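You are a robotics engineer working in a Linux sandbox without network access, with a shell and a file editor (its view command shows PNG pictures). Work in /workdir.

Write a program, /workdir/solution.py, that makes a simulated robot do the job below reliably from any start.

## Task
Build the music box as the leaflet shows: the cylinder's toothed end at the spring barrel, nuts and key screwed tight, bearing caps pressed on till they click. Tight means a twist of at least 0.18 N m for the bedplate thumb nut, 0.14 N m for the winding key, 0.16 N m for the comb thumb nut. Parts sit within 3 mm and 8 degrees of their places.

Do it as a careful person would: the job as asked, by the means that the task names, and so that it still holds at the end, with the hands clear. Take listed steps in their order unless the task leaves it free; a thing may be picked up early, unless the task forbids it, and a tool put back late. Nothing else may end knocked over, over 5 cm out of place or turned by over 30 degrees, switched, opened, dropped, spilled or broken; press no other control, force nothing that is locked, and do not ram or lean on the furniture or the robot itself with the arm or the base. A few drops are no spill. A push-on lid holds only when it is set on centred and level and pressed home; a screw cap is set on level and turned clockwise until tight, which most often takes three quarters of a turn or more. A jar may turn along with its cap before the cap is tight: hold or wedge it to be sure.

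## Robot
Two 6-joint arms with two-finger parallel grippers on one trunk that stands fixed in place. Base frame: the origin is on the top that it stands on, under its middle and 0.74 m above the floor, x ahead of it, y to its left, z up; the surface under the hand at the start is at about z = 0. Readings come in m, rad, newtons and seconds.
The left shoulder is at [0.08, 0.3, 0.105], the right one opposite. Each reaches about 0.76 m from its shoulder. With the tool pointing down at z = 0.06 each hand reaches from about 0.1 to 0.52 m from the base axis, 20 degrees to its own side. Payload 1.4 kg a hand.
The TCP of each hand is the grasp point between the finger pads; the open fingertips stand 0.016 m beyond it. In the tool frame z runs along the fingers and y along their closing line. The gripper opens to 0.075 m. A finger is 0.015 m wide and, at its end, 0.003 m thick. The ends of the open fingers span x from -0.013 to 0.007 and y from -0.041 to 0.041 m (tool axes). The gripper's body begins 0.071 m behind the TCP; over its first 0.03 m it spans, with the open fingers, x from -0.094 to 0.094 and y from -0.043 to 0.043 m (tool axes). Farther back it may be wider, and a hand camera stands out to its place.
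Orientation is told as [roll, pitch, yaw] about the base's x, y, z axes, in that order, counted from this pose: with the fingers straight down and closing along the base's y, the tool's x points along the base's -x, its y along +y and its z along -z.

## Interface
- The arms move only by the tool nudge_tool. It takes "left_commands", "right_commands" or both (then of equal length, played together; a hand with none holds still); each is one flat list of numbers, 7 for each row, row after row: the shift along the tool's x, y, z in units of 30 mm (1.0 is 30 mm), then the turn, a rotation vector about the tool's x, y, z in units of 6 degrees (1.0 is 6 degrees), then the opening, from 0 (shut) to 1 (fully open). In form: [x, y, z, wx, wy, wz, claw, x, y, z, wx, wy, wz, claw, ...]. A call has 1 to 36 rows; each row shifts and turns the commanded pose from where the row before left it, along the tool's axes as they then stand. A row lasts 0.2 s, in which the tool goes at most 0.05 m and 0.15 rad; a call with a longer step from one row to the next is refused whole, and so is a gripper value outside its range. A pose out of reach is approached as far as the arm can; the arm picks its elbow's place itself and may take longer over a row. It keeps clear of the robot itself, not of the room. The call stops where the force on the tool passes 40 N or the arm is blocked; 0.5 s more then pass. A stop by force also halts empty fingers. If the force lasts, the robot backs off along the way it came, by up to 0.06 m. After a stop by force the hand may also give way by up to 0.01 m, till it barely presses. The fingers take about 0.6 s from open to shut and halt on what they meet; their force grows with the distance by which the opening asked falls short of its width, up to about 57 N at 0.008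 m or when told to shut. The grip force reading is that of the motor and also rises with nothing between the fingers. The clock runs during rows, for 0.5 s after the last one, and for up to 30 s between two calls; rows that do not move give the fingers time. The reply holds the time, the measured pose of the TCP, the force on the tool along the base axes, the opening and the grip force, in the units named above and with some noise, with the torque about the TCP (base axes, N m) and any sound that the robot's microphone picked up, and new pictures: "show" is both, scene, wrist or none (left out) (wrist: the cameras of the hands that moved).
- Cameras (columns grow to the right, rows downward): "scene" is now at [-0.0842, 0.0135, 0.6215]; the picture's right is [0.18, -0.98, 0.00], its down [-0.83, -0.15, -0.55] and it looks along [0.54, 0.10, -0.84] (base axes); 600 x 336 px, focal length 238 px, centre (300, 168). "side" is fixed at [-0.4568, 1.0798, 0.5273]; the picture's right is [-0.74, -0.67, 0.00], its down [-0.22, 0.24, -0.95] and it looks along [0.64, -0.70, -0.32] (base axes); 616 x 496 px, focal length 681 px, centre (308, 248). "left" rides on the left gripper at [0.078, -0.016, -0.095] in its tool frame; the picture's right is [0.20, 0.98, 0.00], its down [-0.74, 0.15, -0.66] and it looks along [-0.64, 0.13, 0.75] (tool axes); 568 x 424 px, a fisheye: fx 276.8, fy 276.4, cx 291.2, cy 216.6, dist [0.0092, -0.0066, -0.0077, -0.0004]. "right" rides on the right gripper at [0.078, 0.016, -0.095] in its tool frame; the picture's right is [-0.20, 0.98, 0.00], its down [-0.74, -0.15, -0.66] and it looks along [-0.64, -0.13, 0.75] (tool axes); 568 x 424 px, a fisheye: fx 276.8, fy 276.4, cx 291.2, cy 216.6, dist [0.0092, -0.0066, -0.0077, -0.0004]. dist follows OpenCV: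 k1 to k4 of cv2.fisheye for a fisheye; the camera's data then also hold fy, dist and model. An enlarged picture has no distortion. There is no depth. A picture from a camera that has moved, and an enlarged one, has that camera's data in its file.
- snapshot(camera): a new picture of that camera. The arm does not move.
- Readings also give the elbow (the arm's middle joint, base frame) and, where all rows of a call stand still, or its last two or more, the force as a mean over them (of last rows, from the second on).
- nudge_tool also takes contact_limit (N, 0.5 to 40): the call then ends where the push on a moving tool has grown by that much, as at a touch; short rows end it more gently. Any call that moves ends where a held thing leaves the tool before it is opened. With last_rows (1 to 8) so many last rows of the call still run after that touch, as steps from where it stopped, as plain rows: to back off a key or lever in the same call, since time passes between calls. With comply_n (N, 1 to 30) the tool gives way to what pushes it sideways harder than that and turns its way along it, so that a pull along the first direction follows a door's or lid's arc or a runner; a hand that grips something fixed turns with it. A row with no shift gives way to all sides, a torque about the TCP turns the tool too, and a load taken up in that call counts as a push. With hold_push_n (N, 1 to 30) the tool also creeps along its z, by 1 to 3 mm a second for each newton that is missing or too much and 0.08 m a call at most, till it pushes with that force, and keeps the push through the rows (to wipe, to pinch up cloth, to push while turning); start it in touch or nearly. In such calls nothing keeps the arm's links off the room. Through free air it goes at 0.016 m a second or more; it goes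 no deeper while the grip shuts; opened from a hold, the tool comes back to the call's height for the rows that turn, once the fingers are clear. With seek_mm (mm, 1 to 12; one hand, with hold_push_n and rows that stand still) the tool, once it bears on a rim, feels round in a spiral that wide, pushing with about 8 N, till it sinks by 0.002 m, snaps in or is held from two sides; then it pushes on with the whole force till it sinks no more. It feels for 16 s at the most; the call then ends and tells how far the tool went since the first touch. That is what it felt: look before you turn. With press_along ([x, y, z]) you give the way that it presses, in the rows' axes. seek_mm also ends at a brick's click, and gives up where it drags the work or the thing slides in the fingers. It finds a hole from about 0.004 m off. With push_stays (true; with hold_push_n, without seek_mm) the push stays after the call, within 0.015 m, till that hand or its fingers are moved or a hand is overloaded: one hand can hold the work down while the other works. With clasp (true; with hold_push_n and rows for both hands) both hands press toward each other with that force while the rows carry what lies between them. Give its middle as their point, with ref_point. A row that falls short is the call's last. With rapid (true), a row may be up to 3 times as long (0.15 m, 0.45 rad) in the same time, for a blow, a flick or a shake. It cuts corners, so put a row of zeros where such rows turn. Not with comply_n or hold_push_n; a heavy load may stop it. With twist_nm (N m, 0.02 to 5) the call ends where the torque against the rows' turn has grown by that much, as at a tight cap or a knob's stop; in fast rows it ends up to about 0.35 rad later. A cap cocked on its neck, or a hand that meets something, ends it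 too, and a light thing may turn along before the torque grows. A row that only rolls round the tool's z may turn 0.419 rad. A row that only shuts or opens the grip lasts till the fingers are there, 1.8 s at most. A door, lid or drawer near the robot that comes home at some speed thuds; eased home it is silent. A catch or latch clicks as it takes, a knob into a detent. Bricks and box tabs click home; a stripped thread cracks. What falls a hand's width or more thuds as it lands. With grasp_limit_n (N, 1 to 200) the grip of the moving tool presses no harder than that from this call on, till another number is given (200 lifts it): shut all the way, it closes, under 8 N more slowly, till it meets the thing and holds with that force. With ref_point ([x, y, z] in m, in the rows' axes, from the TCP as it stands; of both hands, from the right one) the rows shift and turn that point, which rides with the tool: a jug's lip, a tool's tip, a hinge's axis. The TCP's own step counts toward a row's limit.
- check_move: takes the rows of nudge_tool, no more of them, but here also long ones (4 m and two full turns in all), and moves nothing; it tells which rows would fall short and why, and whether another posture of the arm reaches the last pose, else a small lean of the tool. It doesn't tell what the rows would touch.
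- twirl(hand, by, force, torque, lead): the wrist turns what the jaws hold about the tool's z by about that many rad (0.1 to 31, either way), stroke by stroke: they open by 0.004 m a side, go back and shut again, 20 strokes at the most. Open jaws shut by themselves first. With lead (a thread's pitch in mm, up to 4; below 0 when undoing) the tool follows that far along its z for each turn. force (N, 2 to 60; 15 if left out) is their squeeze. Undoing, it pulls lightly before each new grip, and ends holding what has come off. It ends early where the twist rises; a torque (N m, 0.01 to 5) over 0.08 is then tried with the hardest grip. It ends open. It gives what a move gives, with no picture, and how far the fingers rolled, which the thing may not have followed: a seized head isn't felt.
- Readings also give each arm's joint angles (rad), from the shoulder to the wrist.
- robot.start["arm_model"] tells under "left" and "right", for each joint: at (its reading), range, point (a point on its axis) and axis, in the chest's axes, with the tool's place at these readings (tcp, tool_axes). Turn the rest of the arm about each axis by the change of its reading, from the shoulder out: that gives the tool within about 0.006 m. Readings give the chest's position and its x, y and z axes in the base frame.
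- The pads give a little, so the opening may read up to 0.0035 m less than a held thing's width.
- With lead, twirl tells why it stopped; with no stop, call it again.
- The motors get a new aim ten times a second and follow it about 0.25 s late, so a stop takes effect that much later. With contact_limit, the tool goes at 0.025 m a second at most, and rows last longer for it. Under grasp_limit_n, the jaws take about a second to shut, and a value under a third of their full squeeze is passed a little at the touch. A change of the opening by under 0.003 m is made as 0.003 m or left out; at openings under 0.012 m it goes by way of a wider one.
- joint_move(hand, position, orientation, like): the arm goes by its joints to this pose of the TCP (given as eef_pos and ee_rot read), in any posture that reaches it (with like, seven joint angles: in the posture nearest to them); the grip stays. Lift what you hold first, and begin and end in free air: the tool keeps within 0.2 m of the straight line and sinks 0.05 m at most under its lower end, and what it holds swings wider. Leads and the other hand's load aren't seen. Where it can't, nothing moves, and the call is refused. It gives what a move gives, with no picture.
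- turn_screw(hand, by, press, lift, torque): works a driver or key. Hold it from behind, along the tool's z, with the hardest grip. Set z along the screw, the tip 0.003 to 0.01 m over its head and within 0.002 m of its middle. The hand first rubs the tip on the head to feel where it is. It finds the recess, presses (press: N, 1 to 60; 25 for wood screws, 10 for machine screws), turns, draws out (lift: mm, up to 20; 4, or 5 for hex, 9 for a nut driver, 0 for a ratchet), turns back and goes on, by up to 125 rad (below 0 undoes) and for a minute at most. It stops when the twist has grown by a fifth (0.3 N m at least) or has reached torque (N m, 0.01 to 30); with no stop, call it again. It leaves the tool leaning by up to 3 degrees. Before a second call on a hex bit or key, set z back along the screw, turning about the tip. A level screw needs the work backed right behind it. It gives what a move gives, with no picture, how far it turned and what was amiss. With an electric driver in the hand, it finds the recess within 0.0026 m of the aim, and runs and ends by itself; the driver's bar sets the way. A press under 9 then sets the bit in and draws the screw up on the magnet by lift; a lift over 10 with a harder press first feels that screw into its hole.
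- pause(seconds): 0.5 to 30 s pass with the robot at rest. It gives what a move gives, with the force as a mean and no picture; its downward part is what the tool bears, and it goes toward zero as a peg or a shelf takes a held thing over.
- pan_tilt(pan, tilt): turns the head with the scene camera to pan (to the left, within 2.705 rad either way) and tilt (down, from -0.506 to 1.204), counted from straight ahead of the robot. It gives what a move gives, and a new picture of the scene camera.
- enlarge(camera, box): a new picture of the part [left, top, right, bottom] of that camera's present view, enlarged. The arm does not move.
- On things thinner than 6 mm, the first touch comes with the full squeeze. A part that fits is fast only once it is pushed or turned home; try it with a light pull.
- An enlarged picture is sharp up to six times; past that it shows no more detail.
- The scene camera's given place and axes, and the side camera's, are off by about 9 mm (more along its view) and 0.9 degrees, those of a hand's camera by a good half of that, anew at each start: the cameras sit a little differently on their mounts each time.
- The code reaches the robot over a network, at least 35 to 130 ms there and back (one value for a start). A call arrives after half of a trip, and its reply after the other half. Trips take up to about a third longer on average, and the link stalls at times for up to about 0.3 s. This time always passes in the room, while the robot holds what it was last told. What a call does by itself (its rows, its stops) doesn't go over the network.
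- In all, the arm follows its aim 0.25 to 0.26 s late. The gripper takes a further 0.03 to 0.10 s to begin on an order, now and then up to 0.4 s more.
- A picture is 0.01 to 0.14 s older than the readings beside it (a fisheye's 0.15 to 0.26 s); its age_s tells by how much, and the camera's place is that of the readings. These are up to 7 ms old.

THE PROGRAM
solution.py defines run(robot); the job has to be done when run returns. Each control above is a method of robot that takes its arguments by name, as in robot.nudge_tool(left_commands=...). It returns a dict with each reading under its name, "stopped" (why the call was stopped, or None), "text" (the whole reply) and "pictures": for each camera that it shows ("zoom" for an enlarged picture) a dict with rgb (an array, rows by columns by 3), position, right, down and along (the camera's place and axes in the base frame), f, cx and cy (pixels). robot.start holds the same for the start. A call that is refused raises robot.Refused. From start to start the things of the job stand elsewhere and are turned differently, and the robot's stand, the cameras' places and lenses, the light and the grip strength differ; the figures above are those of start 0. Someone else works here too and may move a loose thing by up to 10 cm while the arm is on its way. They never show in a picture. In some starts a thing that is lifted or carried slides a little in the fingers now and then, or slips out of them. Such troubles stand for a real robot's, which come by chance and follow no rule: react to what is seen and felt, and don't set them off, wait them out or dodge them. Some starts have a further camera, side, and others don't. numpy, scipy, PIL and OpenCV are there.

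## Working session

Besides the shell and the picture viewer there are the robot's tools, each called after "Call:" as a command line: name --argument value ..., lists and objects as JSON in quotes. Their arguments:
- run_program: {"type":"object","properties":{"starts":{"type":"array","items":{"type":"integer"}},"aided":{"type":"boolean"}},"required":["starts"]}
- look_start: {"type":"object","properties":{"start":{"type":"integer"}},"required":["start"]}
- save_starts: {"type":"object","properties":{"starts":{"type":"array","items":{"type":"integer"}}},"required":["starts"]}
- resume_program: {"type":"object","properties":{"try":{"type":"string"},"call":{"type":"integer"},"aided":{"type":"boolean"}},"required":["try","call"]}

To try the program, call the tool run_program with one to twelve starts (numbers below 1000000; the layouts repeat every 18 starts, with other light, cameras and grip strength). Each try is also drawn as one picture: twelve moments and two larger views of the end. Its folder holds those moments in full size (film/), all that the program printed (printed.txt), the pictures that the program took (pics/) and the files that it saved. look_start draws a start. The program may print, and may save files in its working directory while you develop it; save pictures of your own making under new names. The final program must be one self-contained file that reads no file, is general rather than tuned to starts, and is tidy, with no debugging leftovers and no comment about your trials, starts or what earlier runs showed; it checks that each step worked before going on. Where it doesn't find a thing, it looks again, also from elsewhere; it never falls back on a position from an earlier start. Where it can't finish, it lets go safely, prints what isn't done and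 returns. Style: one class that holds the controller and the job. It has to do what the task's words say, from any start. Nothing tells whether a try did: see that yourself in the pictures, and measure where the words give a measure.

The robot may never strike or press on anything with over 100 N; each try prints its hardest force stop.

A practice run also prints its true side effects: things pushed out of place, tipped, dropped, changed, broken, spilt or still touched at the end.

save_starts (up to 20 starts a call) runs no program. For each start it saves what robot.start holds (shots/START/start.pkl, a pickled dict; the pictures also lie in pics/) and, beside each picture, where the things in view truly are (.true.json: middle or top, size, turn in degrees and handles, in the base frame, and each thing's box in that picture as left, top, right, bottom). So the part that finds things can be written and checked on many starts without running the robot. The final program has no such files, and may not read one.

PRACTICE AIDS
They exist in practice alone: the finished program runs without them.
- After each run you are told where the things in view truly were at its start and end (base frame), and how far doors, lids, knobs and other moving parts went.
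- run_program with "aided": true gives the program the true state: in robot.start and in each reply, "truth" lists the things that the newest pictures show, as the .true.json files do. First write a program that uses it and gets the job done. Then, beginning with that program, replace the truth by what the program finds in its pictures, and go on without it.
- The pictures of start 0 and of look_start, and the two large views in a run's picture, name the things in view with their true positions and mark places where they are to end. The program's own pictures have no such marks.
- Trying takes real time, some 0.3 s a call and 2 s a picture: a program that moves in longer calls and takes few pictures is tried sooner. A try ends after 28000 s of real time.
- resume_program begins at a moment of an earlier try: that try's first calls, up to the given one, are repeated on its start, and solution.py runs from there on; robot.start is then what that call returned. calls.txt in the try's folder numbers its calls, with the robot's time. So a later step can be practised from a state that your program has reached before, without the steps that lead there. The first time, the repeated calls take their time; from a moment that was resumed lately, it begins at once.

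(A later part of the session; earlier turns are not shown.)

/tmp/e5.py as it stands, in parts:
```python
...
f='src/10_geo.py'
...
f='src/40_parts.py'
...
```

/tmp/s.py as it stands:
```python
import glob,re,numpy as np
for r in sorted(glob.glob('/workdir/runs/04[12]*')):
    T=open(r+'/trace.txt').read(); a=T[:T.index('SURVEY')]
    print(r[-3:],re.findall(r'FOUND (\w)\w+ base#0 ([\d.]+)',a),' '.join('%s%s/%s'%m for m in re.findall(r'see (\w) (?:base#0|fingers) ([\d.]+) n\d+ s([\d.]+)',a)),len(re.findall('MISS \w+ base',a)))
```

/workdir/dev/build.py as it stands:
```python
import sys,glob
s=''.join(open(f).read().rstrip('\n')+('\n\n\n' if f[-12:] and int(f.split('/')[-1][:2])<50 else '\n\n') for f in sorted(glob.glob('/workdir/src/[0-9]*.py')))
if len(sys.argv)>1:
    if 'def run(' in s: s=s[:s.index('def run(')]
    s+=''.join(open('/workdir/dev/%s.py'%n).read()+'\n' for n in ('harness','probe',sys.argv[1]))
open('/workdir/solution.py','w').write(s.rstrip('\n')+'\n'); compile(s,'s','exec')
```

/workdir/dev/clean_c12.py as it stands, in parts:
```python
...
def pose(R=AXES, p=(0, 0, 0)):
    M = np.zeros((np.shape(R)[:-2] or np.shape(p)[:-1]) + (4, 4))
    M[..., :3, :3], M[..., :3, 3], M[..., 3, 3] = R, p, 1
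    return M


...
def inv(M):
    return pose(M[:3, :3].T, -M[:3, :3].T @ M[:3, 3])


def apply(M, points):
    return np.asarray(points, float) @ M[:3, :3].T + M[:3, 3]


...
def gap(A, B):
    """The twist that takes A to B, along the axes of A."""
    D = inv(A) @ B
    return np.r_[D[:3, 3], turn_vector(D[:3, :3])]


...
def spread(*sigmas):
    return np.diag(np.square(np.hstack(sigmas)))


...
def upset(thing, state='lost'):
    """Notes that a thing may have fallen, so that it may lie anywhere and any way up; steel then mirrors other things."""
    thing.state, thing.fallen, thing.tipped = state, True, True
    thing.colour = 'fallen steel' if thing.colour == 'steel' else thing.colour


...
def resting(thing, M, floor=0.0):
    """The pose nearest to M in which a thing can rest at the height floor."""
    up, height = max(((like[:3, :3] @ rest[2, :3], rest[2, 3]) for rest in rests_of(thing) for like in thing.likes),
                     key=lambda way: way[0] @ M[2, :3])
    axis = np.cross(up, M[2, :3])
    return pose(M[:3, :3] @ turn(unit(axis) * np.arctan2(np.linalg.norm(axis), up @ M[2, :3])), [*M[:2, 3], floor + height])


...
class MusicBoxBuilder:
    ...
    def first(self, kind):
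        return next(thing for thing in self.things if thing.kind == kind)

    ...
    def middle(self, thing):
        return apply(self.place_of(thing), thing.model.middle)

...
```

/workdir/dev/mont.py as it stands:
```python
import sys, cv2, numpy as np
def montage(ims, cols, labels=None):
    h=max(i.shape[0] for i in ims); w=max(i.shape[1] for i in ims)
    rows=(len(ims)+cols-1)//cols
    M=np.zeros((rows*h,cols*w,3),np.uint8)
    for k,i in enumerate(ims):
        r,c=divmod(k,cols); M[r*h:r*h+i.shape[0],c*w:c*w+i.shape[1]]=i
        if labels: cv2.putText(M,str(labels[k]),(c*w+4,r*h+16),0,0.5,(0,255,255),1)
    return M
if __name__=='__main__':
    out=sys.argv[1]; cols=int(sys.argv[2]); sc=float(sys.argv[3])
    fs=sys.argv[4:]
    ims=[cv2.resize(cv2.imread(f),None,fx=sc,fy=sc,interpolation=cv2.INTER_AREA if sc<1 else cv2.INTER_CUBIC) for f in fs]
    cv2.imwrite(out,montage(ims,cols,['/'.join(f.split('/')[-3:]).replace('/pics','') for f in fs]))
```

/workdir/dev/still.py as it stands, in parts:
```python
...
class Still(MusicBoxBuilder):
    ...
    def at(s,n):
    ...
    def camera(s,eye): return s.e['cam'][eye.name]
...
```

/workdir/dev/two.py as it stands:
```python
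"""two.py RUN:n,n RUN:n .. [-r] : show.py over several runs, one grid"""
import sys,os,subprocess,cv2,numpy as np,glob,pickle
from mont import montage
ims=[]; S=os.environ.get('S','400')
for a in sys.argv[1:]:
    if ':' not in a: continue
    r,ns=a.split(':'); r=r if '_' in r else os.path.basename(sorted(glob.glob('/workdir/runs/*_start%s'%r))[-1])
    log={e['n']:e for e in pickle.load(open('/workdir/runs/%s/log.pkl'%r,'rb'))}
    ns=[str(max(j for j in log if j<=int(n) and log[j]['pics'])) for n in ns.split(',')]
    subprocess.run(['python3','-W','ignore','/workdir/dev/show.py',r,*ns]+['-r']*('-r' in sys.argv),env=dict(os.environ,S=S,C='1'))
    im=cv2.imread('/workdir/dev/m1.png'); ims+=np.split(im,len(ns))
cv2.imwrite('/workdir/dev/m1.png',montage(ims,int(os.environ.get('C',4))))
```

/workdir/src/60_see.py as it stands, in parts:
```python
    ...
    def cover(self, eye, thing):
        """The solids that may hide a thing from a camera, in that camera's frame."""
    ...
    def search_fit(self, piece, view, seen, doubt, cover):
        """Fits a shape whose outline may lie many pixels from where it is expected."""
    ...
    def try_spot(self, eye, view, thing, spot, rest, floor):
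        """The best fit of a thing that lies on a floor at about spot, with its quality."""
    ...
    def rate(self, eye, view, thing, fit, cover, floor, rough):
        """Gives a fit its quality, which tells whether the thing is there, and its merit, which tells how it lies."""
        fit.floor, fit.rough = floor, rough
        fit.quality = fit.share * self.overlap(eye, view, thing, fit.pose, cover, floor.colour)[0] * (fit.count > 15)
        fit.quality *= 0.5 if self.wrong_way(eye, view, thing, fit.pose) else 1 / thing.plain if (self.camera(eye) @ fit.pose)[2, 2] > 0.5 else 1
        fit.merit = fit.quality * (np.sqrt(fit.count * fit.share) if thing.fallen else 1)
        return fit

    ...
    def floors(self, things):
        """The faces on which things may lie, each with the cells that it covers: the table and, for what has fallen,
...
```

```bash
cd /workdir; python3 dev/build.py x_full; S=380 python3 -W ignore dev/two.py 050_start2710:1167,1169 050_start2707:289,316 050_start2712:1550 050_start2717:518 050_start2703:350,442; python3 dev/build.py
```

```text
(no output)
```

View /workdir/dev/m1.png

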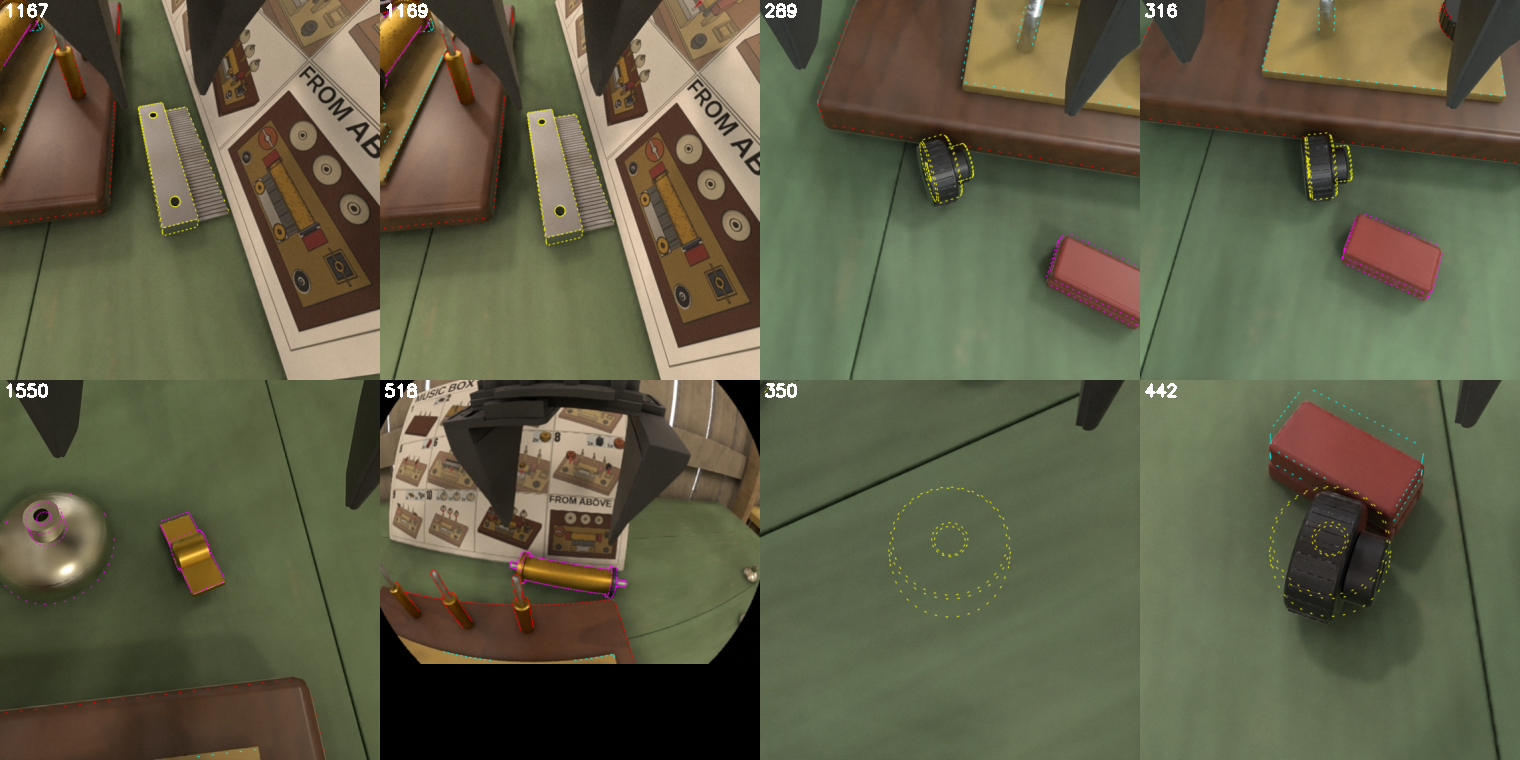

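```bash
cd /workdir; python3 dev/build.py x_full; cat > dev/h5.py <<'E'
exec(open('/workdir/dev/still.py').read())
for run,n,kind in (('050_start2710',1169,'comb'),('050_start2712',1552,'fan'),('050_start2712',1554,'fan'),('050_start2717',522,'cylinder')):
    s=Still(run); th=s.first(kind); upset(th,'loose')
    while 'zoom' not in s.log[n]['pics']: n-=1
    eye,v=s.at(n); M=th.M; seen=inv(s.camera(eye))@M; spot=s.middle(th); cover=s.cover(eye,th)
    floor=[f for f in s.floors([th]) if f.height<max(spot[2],0.001)][-1]
    t=s.search_fit(th.model,v,seen,spread([0.002]*3,[0.03]*3),cover); s.rate(eye,v,th,t,cover,floor,0)
    print(run,n,kind,'thought q %.2f share %.2f n %d merit %.1f'%(t.quality,t.share,t.count,t.merit),'tilt',gap(pose(resting(th,M)[:3,:3],M[:3,3]),M).round(2),floor.height)
    for rest in th.rests:
        b=s.try_spot(eye,v,th,spot,rest,floor); tb=np.linalg.norm((t.pose@th.likes-b.pose)[:,:3,:3],axis=(1,2)).min()/np.sqrt(2)
        print('   best q %.2f share %.2f n %d merit %.1f turned %.2f shift %.1f rough %.2f'%(b.quality,b.share,b.count,b.merit,tb,1e3*np.linalg.norm(apply(t.pose,th.model.middle)-apply(b.pose,th.model.middle)),b.rough))
E
python3 -W ignore dev/h5.py; python3 dev/build.py; f(){ awk -F'[][]' -v a=$2 -v b=$3 '$2>=a && $2<=b' runs/$1/trace.txt | grep -v "see . \(base\|bedpl\)\|try \|settle\|ADVANCE" | sed 's/  */ /g' | cut -c1-135; }; f 050_start2716 1526 1560 | head -16; f 050_start2712 1543 1553; f 050_start2717 518 528
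```

```text
050_start2710 1169 comb thought q 0.26 share 0.98 n 114 merit 2.7 tilt [0. 0. 0. 0. 0. 0.] 0.0
   best q 0.71 share 0.98 n 111 merit 7.4 turned 0.00 shift 0.1 rough 0.00
050_start2712 1552 fan thought q 0.79 share 0.92 n 75 merit 6.6 tilt [ 0.    0.    0.   -0.    0.    0.25] 0.0
   best q 0.17 share 0.24 n 105 merit 0.8 turned 1.48 shift 5.1 rough 0.00
   best q 0.78 share 0.91 n 75 merit 6.5 turned 0.02 shift 2.5 rough 0.00
050_start2712 1554 fan thought q 0.79 share 0.91 n 75 merit 6.6 tilt [ 0.    0.    0.   -0.    0.    0.25] 0.0
   best q 0.16 share 0.22 n 105 merit 0.8 turned 1.49 shift 4.7 rough 0.00
   best q 0.78 share 0.91 n 75 merit 6.5 turned 0.02 shift 2.9 rough 0.00
050_start2717 522 cylinder thought q 0.30 share 0.72 n 105 merit 2.6 tilt [ 0.  0.  0. -0.  0.  0.] 0.0
   best q 0.44 share 0.75 n 92 merit 3.7 turned 0.01 shift 0.5 rough 0.00
[1526] see l governor#4 0.80 n83 s1.4 [-0.3 -0. -0.1 -3. -4.3 -3.9]
[1526] see l fan#6 0.85 n159 s0.6 [-0.4 0.4 0.1 1. 3.8 3. ]
[1526] sits True [-0.39 -0.41 0.05] [1. 3.]
[1526] DONE 11 fan
[1526] CHECKPOINT before 12 key clock 1977.0 real 2867
[1526] plan key#7 [13. 38. 1.] 2.1s left lean 35 -> [0.27 0.53 0.01]; left lean 55 -> [0.3 0.5 0. ]; left lean 0 -> [0.3 0.34 0.06];
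[1528] see l key#7 0.64 n273 s3.9 [-2.4 -6.7 1. 2.1 72.1 77.9]
[1528] FAILED [('take', 2265), ('take', 1716)]
[1528] took False 0.0578 [-0.5 -0.7 1.3]
[1528] plan key#7 [13. 37. 1.] 2.3s
[1528] plan key#7 [13. 37. 1.] 2.9s
[1528] SHOVE key#7 0
[1545] see l fan#6 0.82 n151 s1.5 [ 2.2 -1.3 -0.7 31.3 3. 32.7]
[1548] see l fan#6 0.80 n160 s1.3 [ -1.9 -0. -0.3 -0.8 3.7 -12.4]
[1550] see l fan#6 0.97 n77 s2.0 [ -0.1 -2. -4.3 255.7 72.6 0.6]
[1550] FOUND left fan#6 0.85 [33.2 7.87 0.63] up [-0.25 0.97 0. ]
[1550] plan fan#6 [33. 8. 1.] 1.8s
[1552] see l fan#6 0.92 n75 s2.7 [ 3.9 -2.6 -5.4 244.2 107.6 0.7]
[1552] FOUND left fan#6 0.80 [33.46 7.56 0.63] up [0.25 0.97 0. ]
[1552] plan fan#6 [33. 8. 1.] 1.1s
[520] see l cylinder#2 0.73 n210 s0.8 [-0.9 -1.1 -0.1 1. 0.4 2.1]
[522] see l cylinder#2 0.76 n92 s0.3 [ 0.3 0.2 -0.4 7.5 -2.3 0. ]
[522] FOUND left cylinder#2 0.48 [43.71 17.68 1.84] up [-0. -0. 1.]
[522] plan cylinder#2 [44. 18. 2.] 30.3s
[525] see l cylinder#2 0.73 n213 s0.6 [-1. -0.2 0.1 1. 0.1 6.3]
[527] see l cylinder#2 0.73 n91 s0.2 [ 0.3 0.2 -0.4 5.1 -1.5 0. ]
[527] FOUND left cylinder#2 0.47 [43.68 17.7 1.84] up [-0. -0. 1.]
[527] plan cylinder#2 [44. 18. 2.] 30.2s
```

```bash
cd /workdir; wc -l src/*.py
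```

```text
    19 src/00_head.py
   166 src/10_geo.py
   145 src/20_shapes.py
   148 src/30_vision.py
   126 src/35_models.py
   245 src/40_parts.py
   311 src/50_core.py
   356 src/60_see.py
   133 src/70_plan.py
   417 src/80_act.py
    91 src/90_job.py
  2157 total
```

```bash
cd /workdir; cat src/90_job.py
```

```text
    # ------------------------------------------------------------------------------------------------ the job

    def survey(self):
        """Finds the base, learns the errors of both arms by it, and looks for the parts."""
        for arm in self.arms.values():
            self.drive(arm, self.line_to(arm, shifted(self.tool(arm), 0.05 * Z - 0.04 * heading(arm.q[0]))))
        for eye in itertools.islice(self.looks(), 2):
            self.scan(eye)
        if not self.find([self.base]):
            raise Stuck('the base was not found')
        for arm in self.arms.values():
            self.calibrate(arm)
        self.find(self.things)

    def advance(self, step):
        """Makes the next move toward a step, from whatever state the last one has left. True once the step is done."""
        for arm in self.arms.values():
            if arm.held:
                self.play(arm, [], look=True)
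                if self.see_held(arm) or arm.held:
                    self.set_down(arm, step)
                else:
                    self.scan(arm)
        if self.box_astray:
            self.find_box()
            return False
        if step.thing and step.thing.state == 'fitted':
            return self.inspect(step) and (not step.torque or self.screw(step))
        things = [thing for thing in self.things if thing.kind == step.kind and thing.state != 'fitted']
        if not self.find(things) and all(thing.state == 'lost' for thing in things):
            if all(thing.fallen for thing in things):
                raise Stuck('the ' + step.kind + ' was not found')
            for thing in things:
                upset(thing)
            return False
        step.thing, carries = self.choose(step)
        if not carries:
            upset(step.thing, 'loose')
            views = self.look_round(self.middle(step.thing), (0.17, 0.22), 0.02)
            if all(self.study(arm, step.thing) for arm in views) and not self.choose(step)[1]:
                self.shove(step.thing)
                upset(step.thing)
            return False
        if not self.take(step.thing, carries[0]) or not carries[0].last:
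            return False
        return self.insert(step, carries[0]) and (not step.torque or self.screw(step))

    def do(self, step):
        """Keeps at a step until it is done. When the failures mount up, the arm that had the last is calibrated afresh."""
        allowed = len(self.failures) + 4
        for _ in range(20):
            try:
                if len(self.failures) >= allowed and not any(arm.held for arm in self.arms.values()):
                    arm, allowed = self.failures[-1][0], allowed + 6
                    for part, doubt in ARM_DOUBTS.items():
                        self.unsettle((arm.name, part), doubt / 4)
                    self.calibrate(arm)
                step.done = self.advance(step)
            except (self.robot.Refused, ValueError):
                self.synced = None
            if step.done:
                return
        raise Stuck('the ' + step.kind + ' would not go home')

    def withdraw(self):
        """Lets go of whatever is held, and takes both hands clear."""
        for arm in self.arms.values():
            if arm.held:
                self.set_down(arm, next(step for step in self.steps if step.thing is arm.held))
            self.park(arm)

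    def build(self):
        try:
            self.survey()
            for _ in range(len(self.steps) + 6):
                if not all(step.done for step in self.steps):
                    self.do(next(step for step in self.steps if not step.done))
        except Stuck as reason:
            print('Stopped:', reason)
        finally:
            self.withdraw()
        left = [step.kind for step in self.steps if not step.done]
        print('Not done: ' + ', '.join(left) if left else 'The music box is built.')


class Stuck(Exception):
    """The job cannot go on."""


def run(robot):
    MusicBoxBuilder(robot).build()
```

```bash
cd /workdir; cat src/70_plan.py
```

```text
    # ------------------------------------------------------------------------------------------------ planning

    def first(self, kind):
        return next(thing for thing in self.things if thing.kind == kind)

    def seats(self, step, thing):
        """All the poses in which a thing would sit right, in its host's frame."""
        return step.seat @ (yaws(24) if step.free else thing.likes)

    def at_rest(self, thing):
        """Where a thing lies, leaving out how far it is tipped, unless it has fallen and is propped up."""
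        M = self.place_of(thing)
        level = pose(resting(thing, M)[:3, :3], M[:3, 3])
        M = M if thing.fallen and np.linalg.norm(gap(level, M)) > 0.1 else level
        return shifted(M, thing.fallen * max(0, -apply(M, thing.model.points)[:, 2].min()) * Z)

    def effort(self, grasps, places, moves, least, slew=0.0):
        """How awkward it is to hold a thing at places, by grasp and by arm; infinite where it cannot be done. The hand
        also has to make each of the moves from there, for which it is taken to have at least the room least."""
        grasps = np.array(grasps)
        heights = np.einsum('...j,gjk->...gk', places[..., 2, :], grasps)
        usable = heights[..., 2] < -0.5
        usable[usable] = (heights[usable][:, :3] @ HAND_HULL.T).min(-1) + heights[usable][:, 3] > -0.0008
        *where, which = np.nonzero(usable)
        G, out = slewed(places[tuple(where)] @ grasps[which], slew), np.full((*usable.shape, 2), np.inf)
        for number, arm in enumerate(self.arms.values()):
            q = self.joints_for(arm, G)
            fine = joint_room(q) > 0
            held, q, cost = G[fine], q[fine], np.full(len(G), np.inf)
            room = np.min([comfort(arm.name, q), *[comfort(arm.name, self.joints_for(arm, move(held))).clip(least) for move in moves]], axis=0)
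            cost[fine] = np.where(room > 0.015, 0.1 / room.clip(0.015) + 0.5 * q[:, 4] ** 2 + 6 * (1 + held[:, 2, 2]), np.inf)
            for _, M in [failure for failure in self.failures if failure[0] is arm]:
                cost += 3 * np.exp(-np.square((G - M)[:, :3] / [0.4, 0.4, 0.4, 0.03]).sum((1, 2)))
            out[usable, number] = cost
        return out.reshape(*usable.shape[:-1], -1)

    def crowding(self, thing, grip, place, given, slew=0.0):
        """A cost that grows as the open hand comes near other things, with the thing held at place; and as the
        thing itself does, unless that place is given."""
        G, world, hand = slewed(place @ grip.pose, slew), self.world([thing]), open_hand(grip)
        room = min(distance(hand, G, piece.model, piece.place) for piece in world)
        if not given:
            room = min(room, *[distance(thing.model, place, piece.model, piece.place) + 0.004 for piece in world])
        if room < 0.0002 or slew and distance(hand, G, thing.model, place) < 0.001:
            return np.inf
        return max(0, 0.005 / room - 0.5) + max(0, 3 - 100 * distance(hand, G, FIXTURES, at()))

    def picking(self, grasps, places, slew=0.0):
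        return self.effort(grasps, places, [lambda G: G @ at(z=-35), lambda G: shifted(G, 0.012 * Z)], 0.02, slew)

    def seating(self, step, grasps, seats):
        steep = np.einsum('sj,gj->sg', seats[:, 2], np.array(grasps)[:, :, 2]) > -0.83
        return 1.5 * self.effort(grasps, seats, [lambda G: shifted(G, Z * (step.depth + 0.01))], -1) + 2 * steep.repeat(2, 1)

    def best_seat(self, arm, step, width):
        """Which of its seats suits the held thing best, as it lies in the fingers; None if none will do."""
        grip = Record(pose=inv(self.in_hand(arm)), width=width)
        seats = self.place_of(self.first(step.host)) @ self.seats(step, arm.held)
        costs = self.seating(step, [grip.pose], seats)[:, list(self.arms).index(arm.name)]
        costs = [cost + self.crowding(arm.held, grip, seat, True) if np.isfinite(cost) else cost for cost, seat in zip(costs, seats)]
        return int(np.argmin(costs)) if np.isfinite(min(costs)) else None

    def free_places(self, thing):
        """Poses in which a thing could be set down for a while."""
        bare = (cv2.medianBlur(self.table_map.astype(np.float32), 5) > 0.5) & (TABLE[..., 0] > 0.06)
        bare = cv2.distanceTransform(bare.astype(np.uint8), cv2.DIST_L2, 3)
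        spots, room = TABLE[::6, ::6].reshape(-1, 3), bare[::6, ::6].ravel() * CELL
        for piece in self.world([thing]):
            room = np.minimum(room, clearance(piece.model.solids, apply(inv(piece.place), spots + 0.008 * Z)))
        out = np.array([np.linalg.norm(spots - arm_foot(hand), axis=1) for hand in SIDE])
        good = (room > 0.6 * thing.model.radius + 0.02) & (out.min(0) > 0.18) & (out.min(0) < 0.46)
        order = np.argsort(-(np.minimum(room, 0.07) + 0.05 * (out.max(0) < 0.5) - 0.1 * np.abs(out.min(0) - 0.33))[good])
        ways = [way for rest in [*rests_of(thing), *thing.perches * thing.tipped] for way in yaws(1 if folds(thing, rest) > 8 else 12) @ rest]
        return [pose(p=spot) @ way for spot in spots[good][order[:90]] for way in ways]

    def plan(self, step, thing, relays=()):
        """The cheapest way from where a thing lies to its seat, as a cost and a list of carries. It may be set down
        at the relays, to be taken up in another way or by the other hand. A light thing may be taken askew, as the
        closing fingers turn it square."""
        seats = self.place_of(self.first(step.host)) @ self.seats(step, thing)
        here, below = self.at_rest(thing), resting(thing, self.place_of(thing))
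        lying = np.array([here if np.abs(here - below).max() > 0.005 else below, *relays])[:, None] @ thing.likes
        present = [thing.host.grip, Record(pose=inv(self.in_hand(thing.host)))] if thing.state == 'held' else []
        present = [Record(pose=grip.pose, width=present[0].width, final=False) for grip in present]
        options = present + thing.grips + thing.rings * thing.tipped
        holds, grasps = [(grip, arm) for grip in options for arm in self.arms.values()], [grip.pose for grip in options]
        slews = [0] if thing.weight or not relays else [0, *np.outer([1, -1], [0.2, 0.3, 0.4, 0.47, 0.55]).flat]
        places = [np.vstack([lying[0]] * len(slews)), *lying[1:], seats]
        costs = [np.vstack([self.picking(grasps, lying[0], slew) + 15 * abs(slew) for slew in slews]), *self.picking(grasps, lying)[1:],
                 self.seating(step, grasps, seats) + [0 if grip.final else np.inf for grip, _ in holds]]
        slews = np.repeat(slews, len(thing.likes))
        for cost, place in zip(costs, lying[:, 0, :3, 3]):
            cost += (1 + thing.weight) * (np.linalg.norm(place - lying[0, 0, :3, 3]) + np.linalg.norm(place - seats[0, :3, 3]))
        if present:
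            costs[0][:] = np.inf
            costs[0][0, list(SIDE).index(thing.host.name):4:2] = CARRY, 0
        least, checked = np.array([cost.min(0) for cost in costs]), {(0, 0, hold) for hold in range(2 * len(present))}
        while True:
            ahead, choices = least[-1], []
            for _ in range(3 if relays else 0):
                onward = least[:-1] + CARRY + ahead
                via = np.vstack([least[:-1] + onward.min(1).clip(None, NO_WAY)[:, None], least[-1]])
                via[0] = np.inf
                ahead, choices = via.min(0), [(via.argmin(0), onward.argmin(1)), *choices]
            total = least[0] + CARRY + ahead
            if not np.isfinite(total.min()):
                return np.inf, []
            hold, start, visits = total.argmin(), 0, []
            for ends, next_holds in [*choices, (np.full(len(holds), len(lying)), None)]:
                visits += [(place, costs[place][:, hold].argmin(), hold) for place in (start, ends[hold])]
                if ends[hold] == len(lying):
                    break
                start, hold = ends[hold], next_holds[ends[hold]]
            if checked.issuperset(visits):
                return total.min(), [Record(grip=holds[hold][0], arm=holds[hold][1], like=thing.likes[like % len(thing.likes)],
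                                            slew=slews[like], goal=places[end][variant], last=end == len(lying))
                                     for (_, like, hold), (end, variant, _) in zip(visits[::2], visits[1::2])]
            for place, like, hold in set(visits) - checked:
                costs[place][like, hold] += self.crowding(thing, holds[hold][0], places[place][like], place in (0, len(lying)),
                                                          slews[like] if place == 0 else 0)
                least[place] = costs[place].min(0)
                checked.add((place, like, hold))

    def choose(self, step):
        """The loose thing to use for a step, and its carries. One that lies on the box comes first."""
        things = [thing for thing in self.things if thing.kind == step.kind and thing.state == 'loose']
        things = [thing for thing in things if self.middle(thing)[2] > 0.03] or things
        plans = [(*self.plan(step, thing), thing) for thing in things]
        if min(plan[0] for plan in plans) > 10:
            plans = [(*self.plan(step, thing, self.free_places(thing)), thing) for thing in things]
        cost, carries, thing = min(plans, key=lambda plan: plan[0])
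        return thing, carries if cost < NO_WAY else []
```

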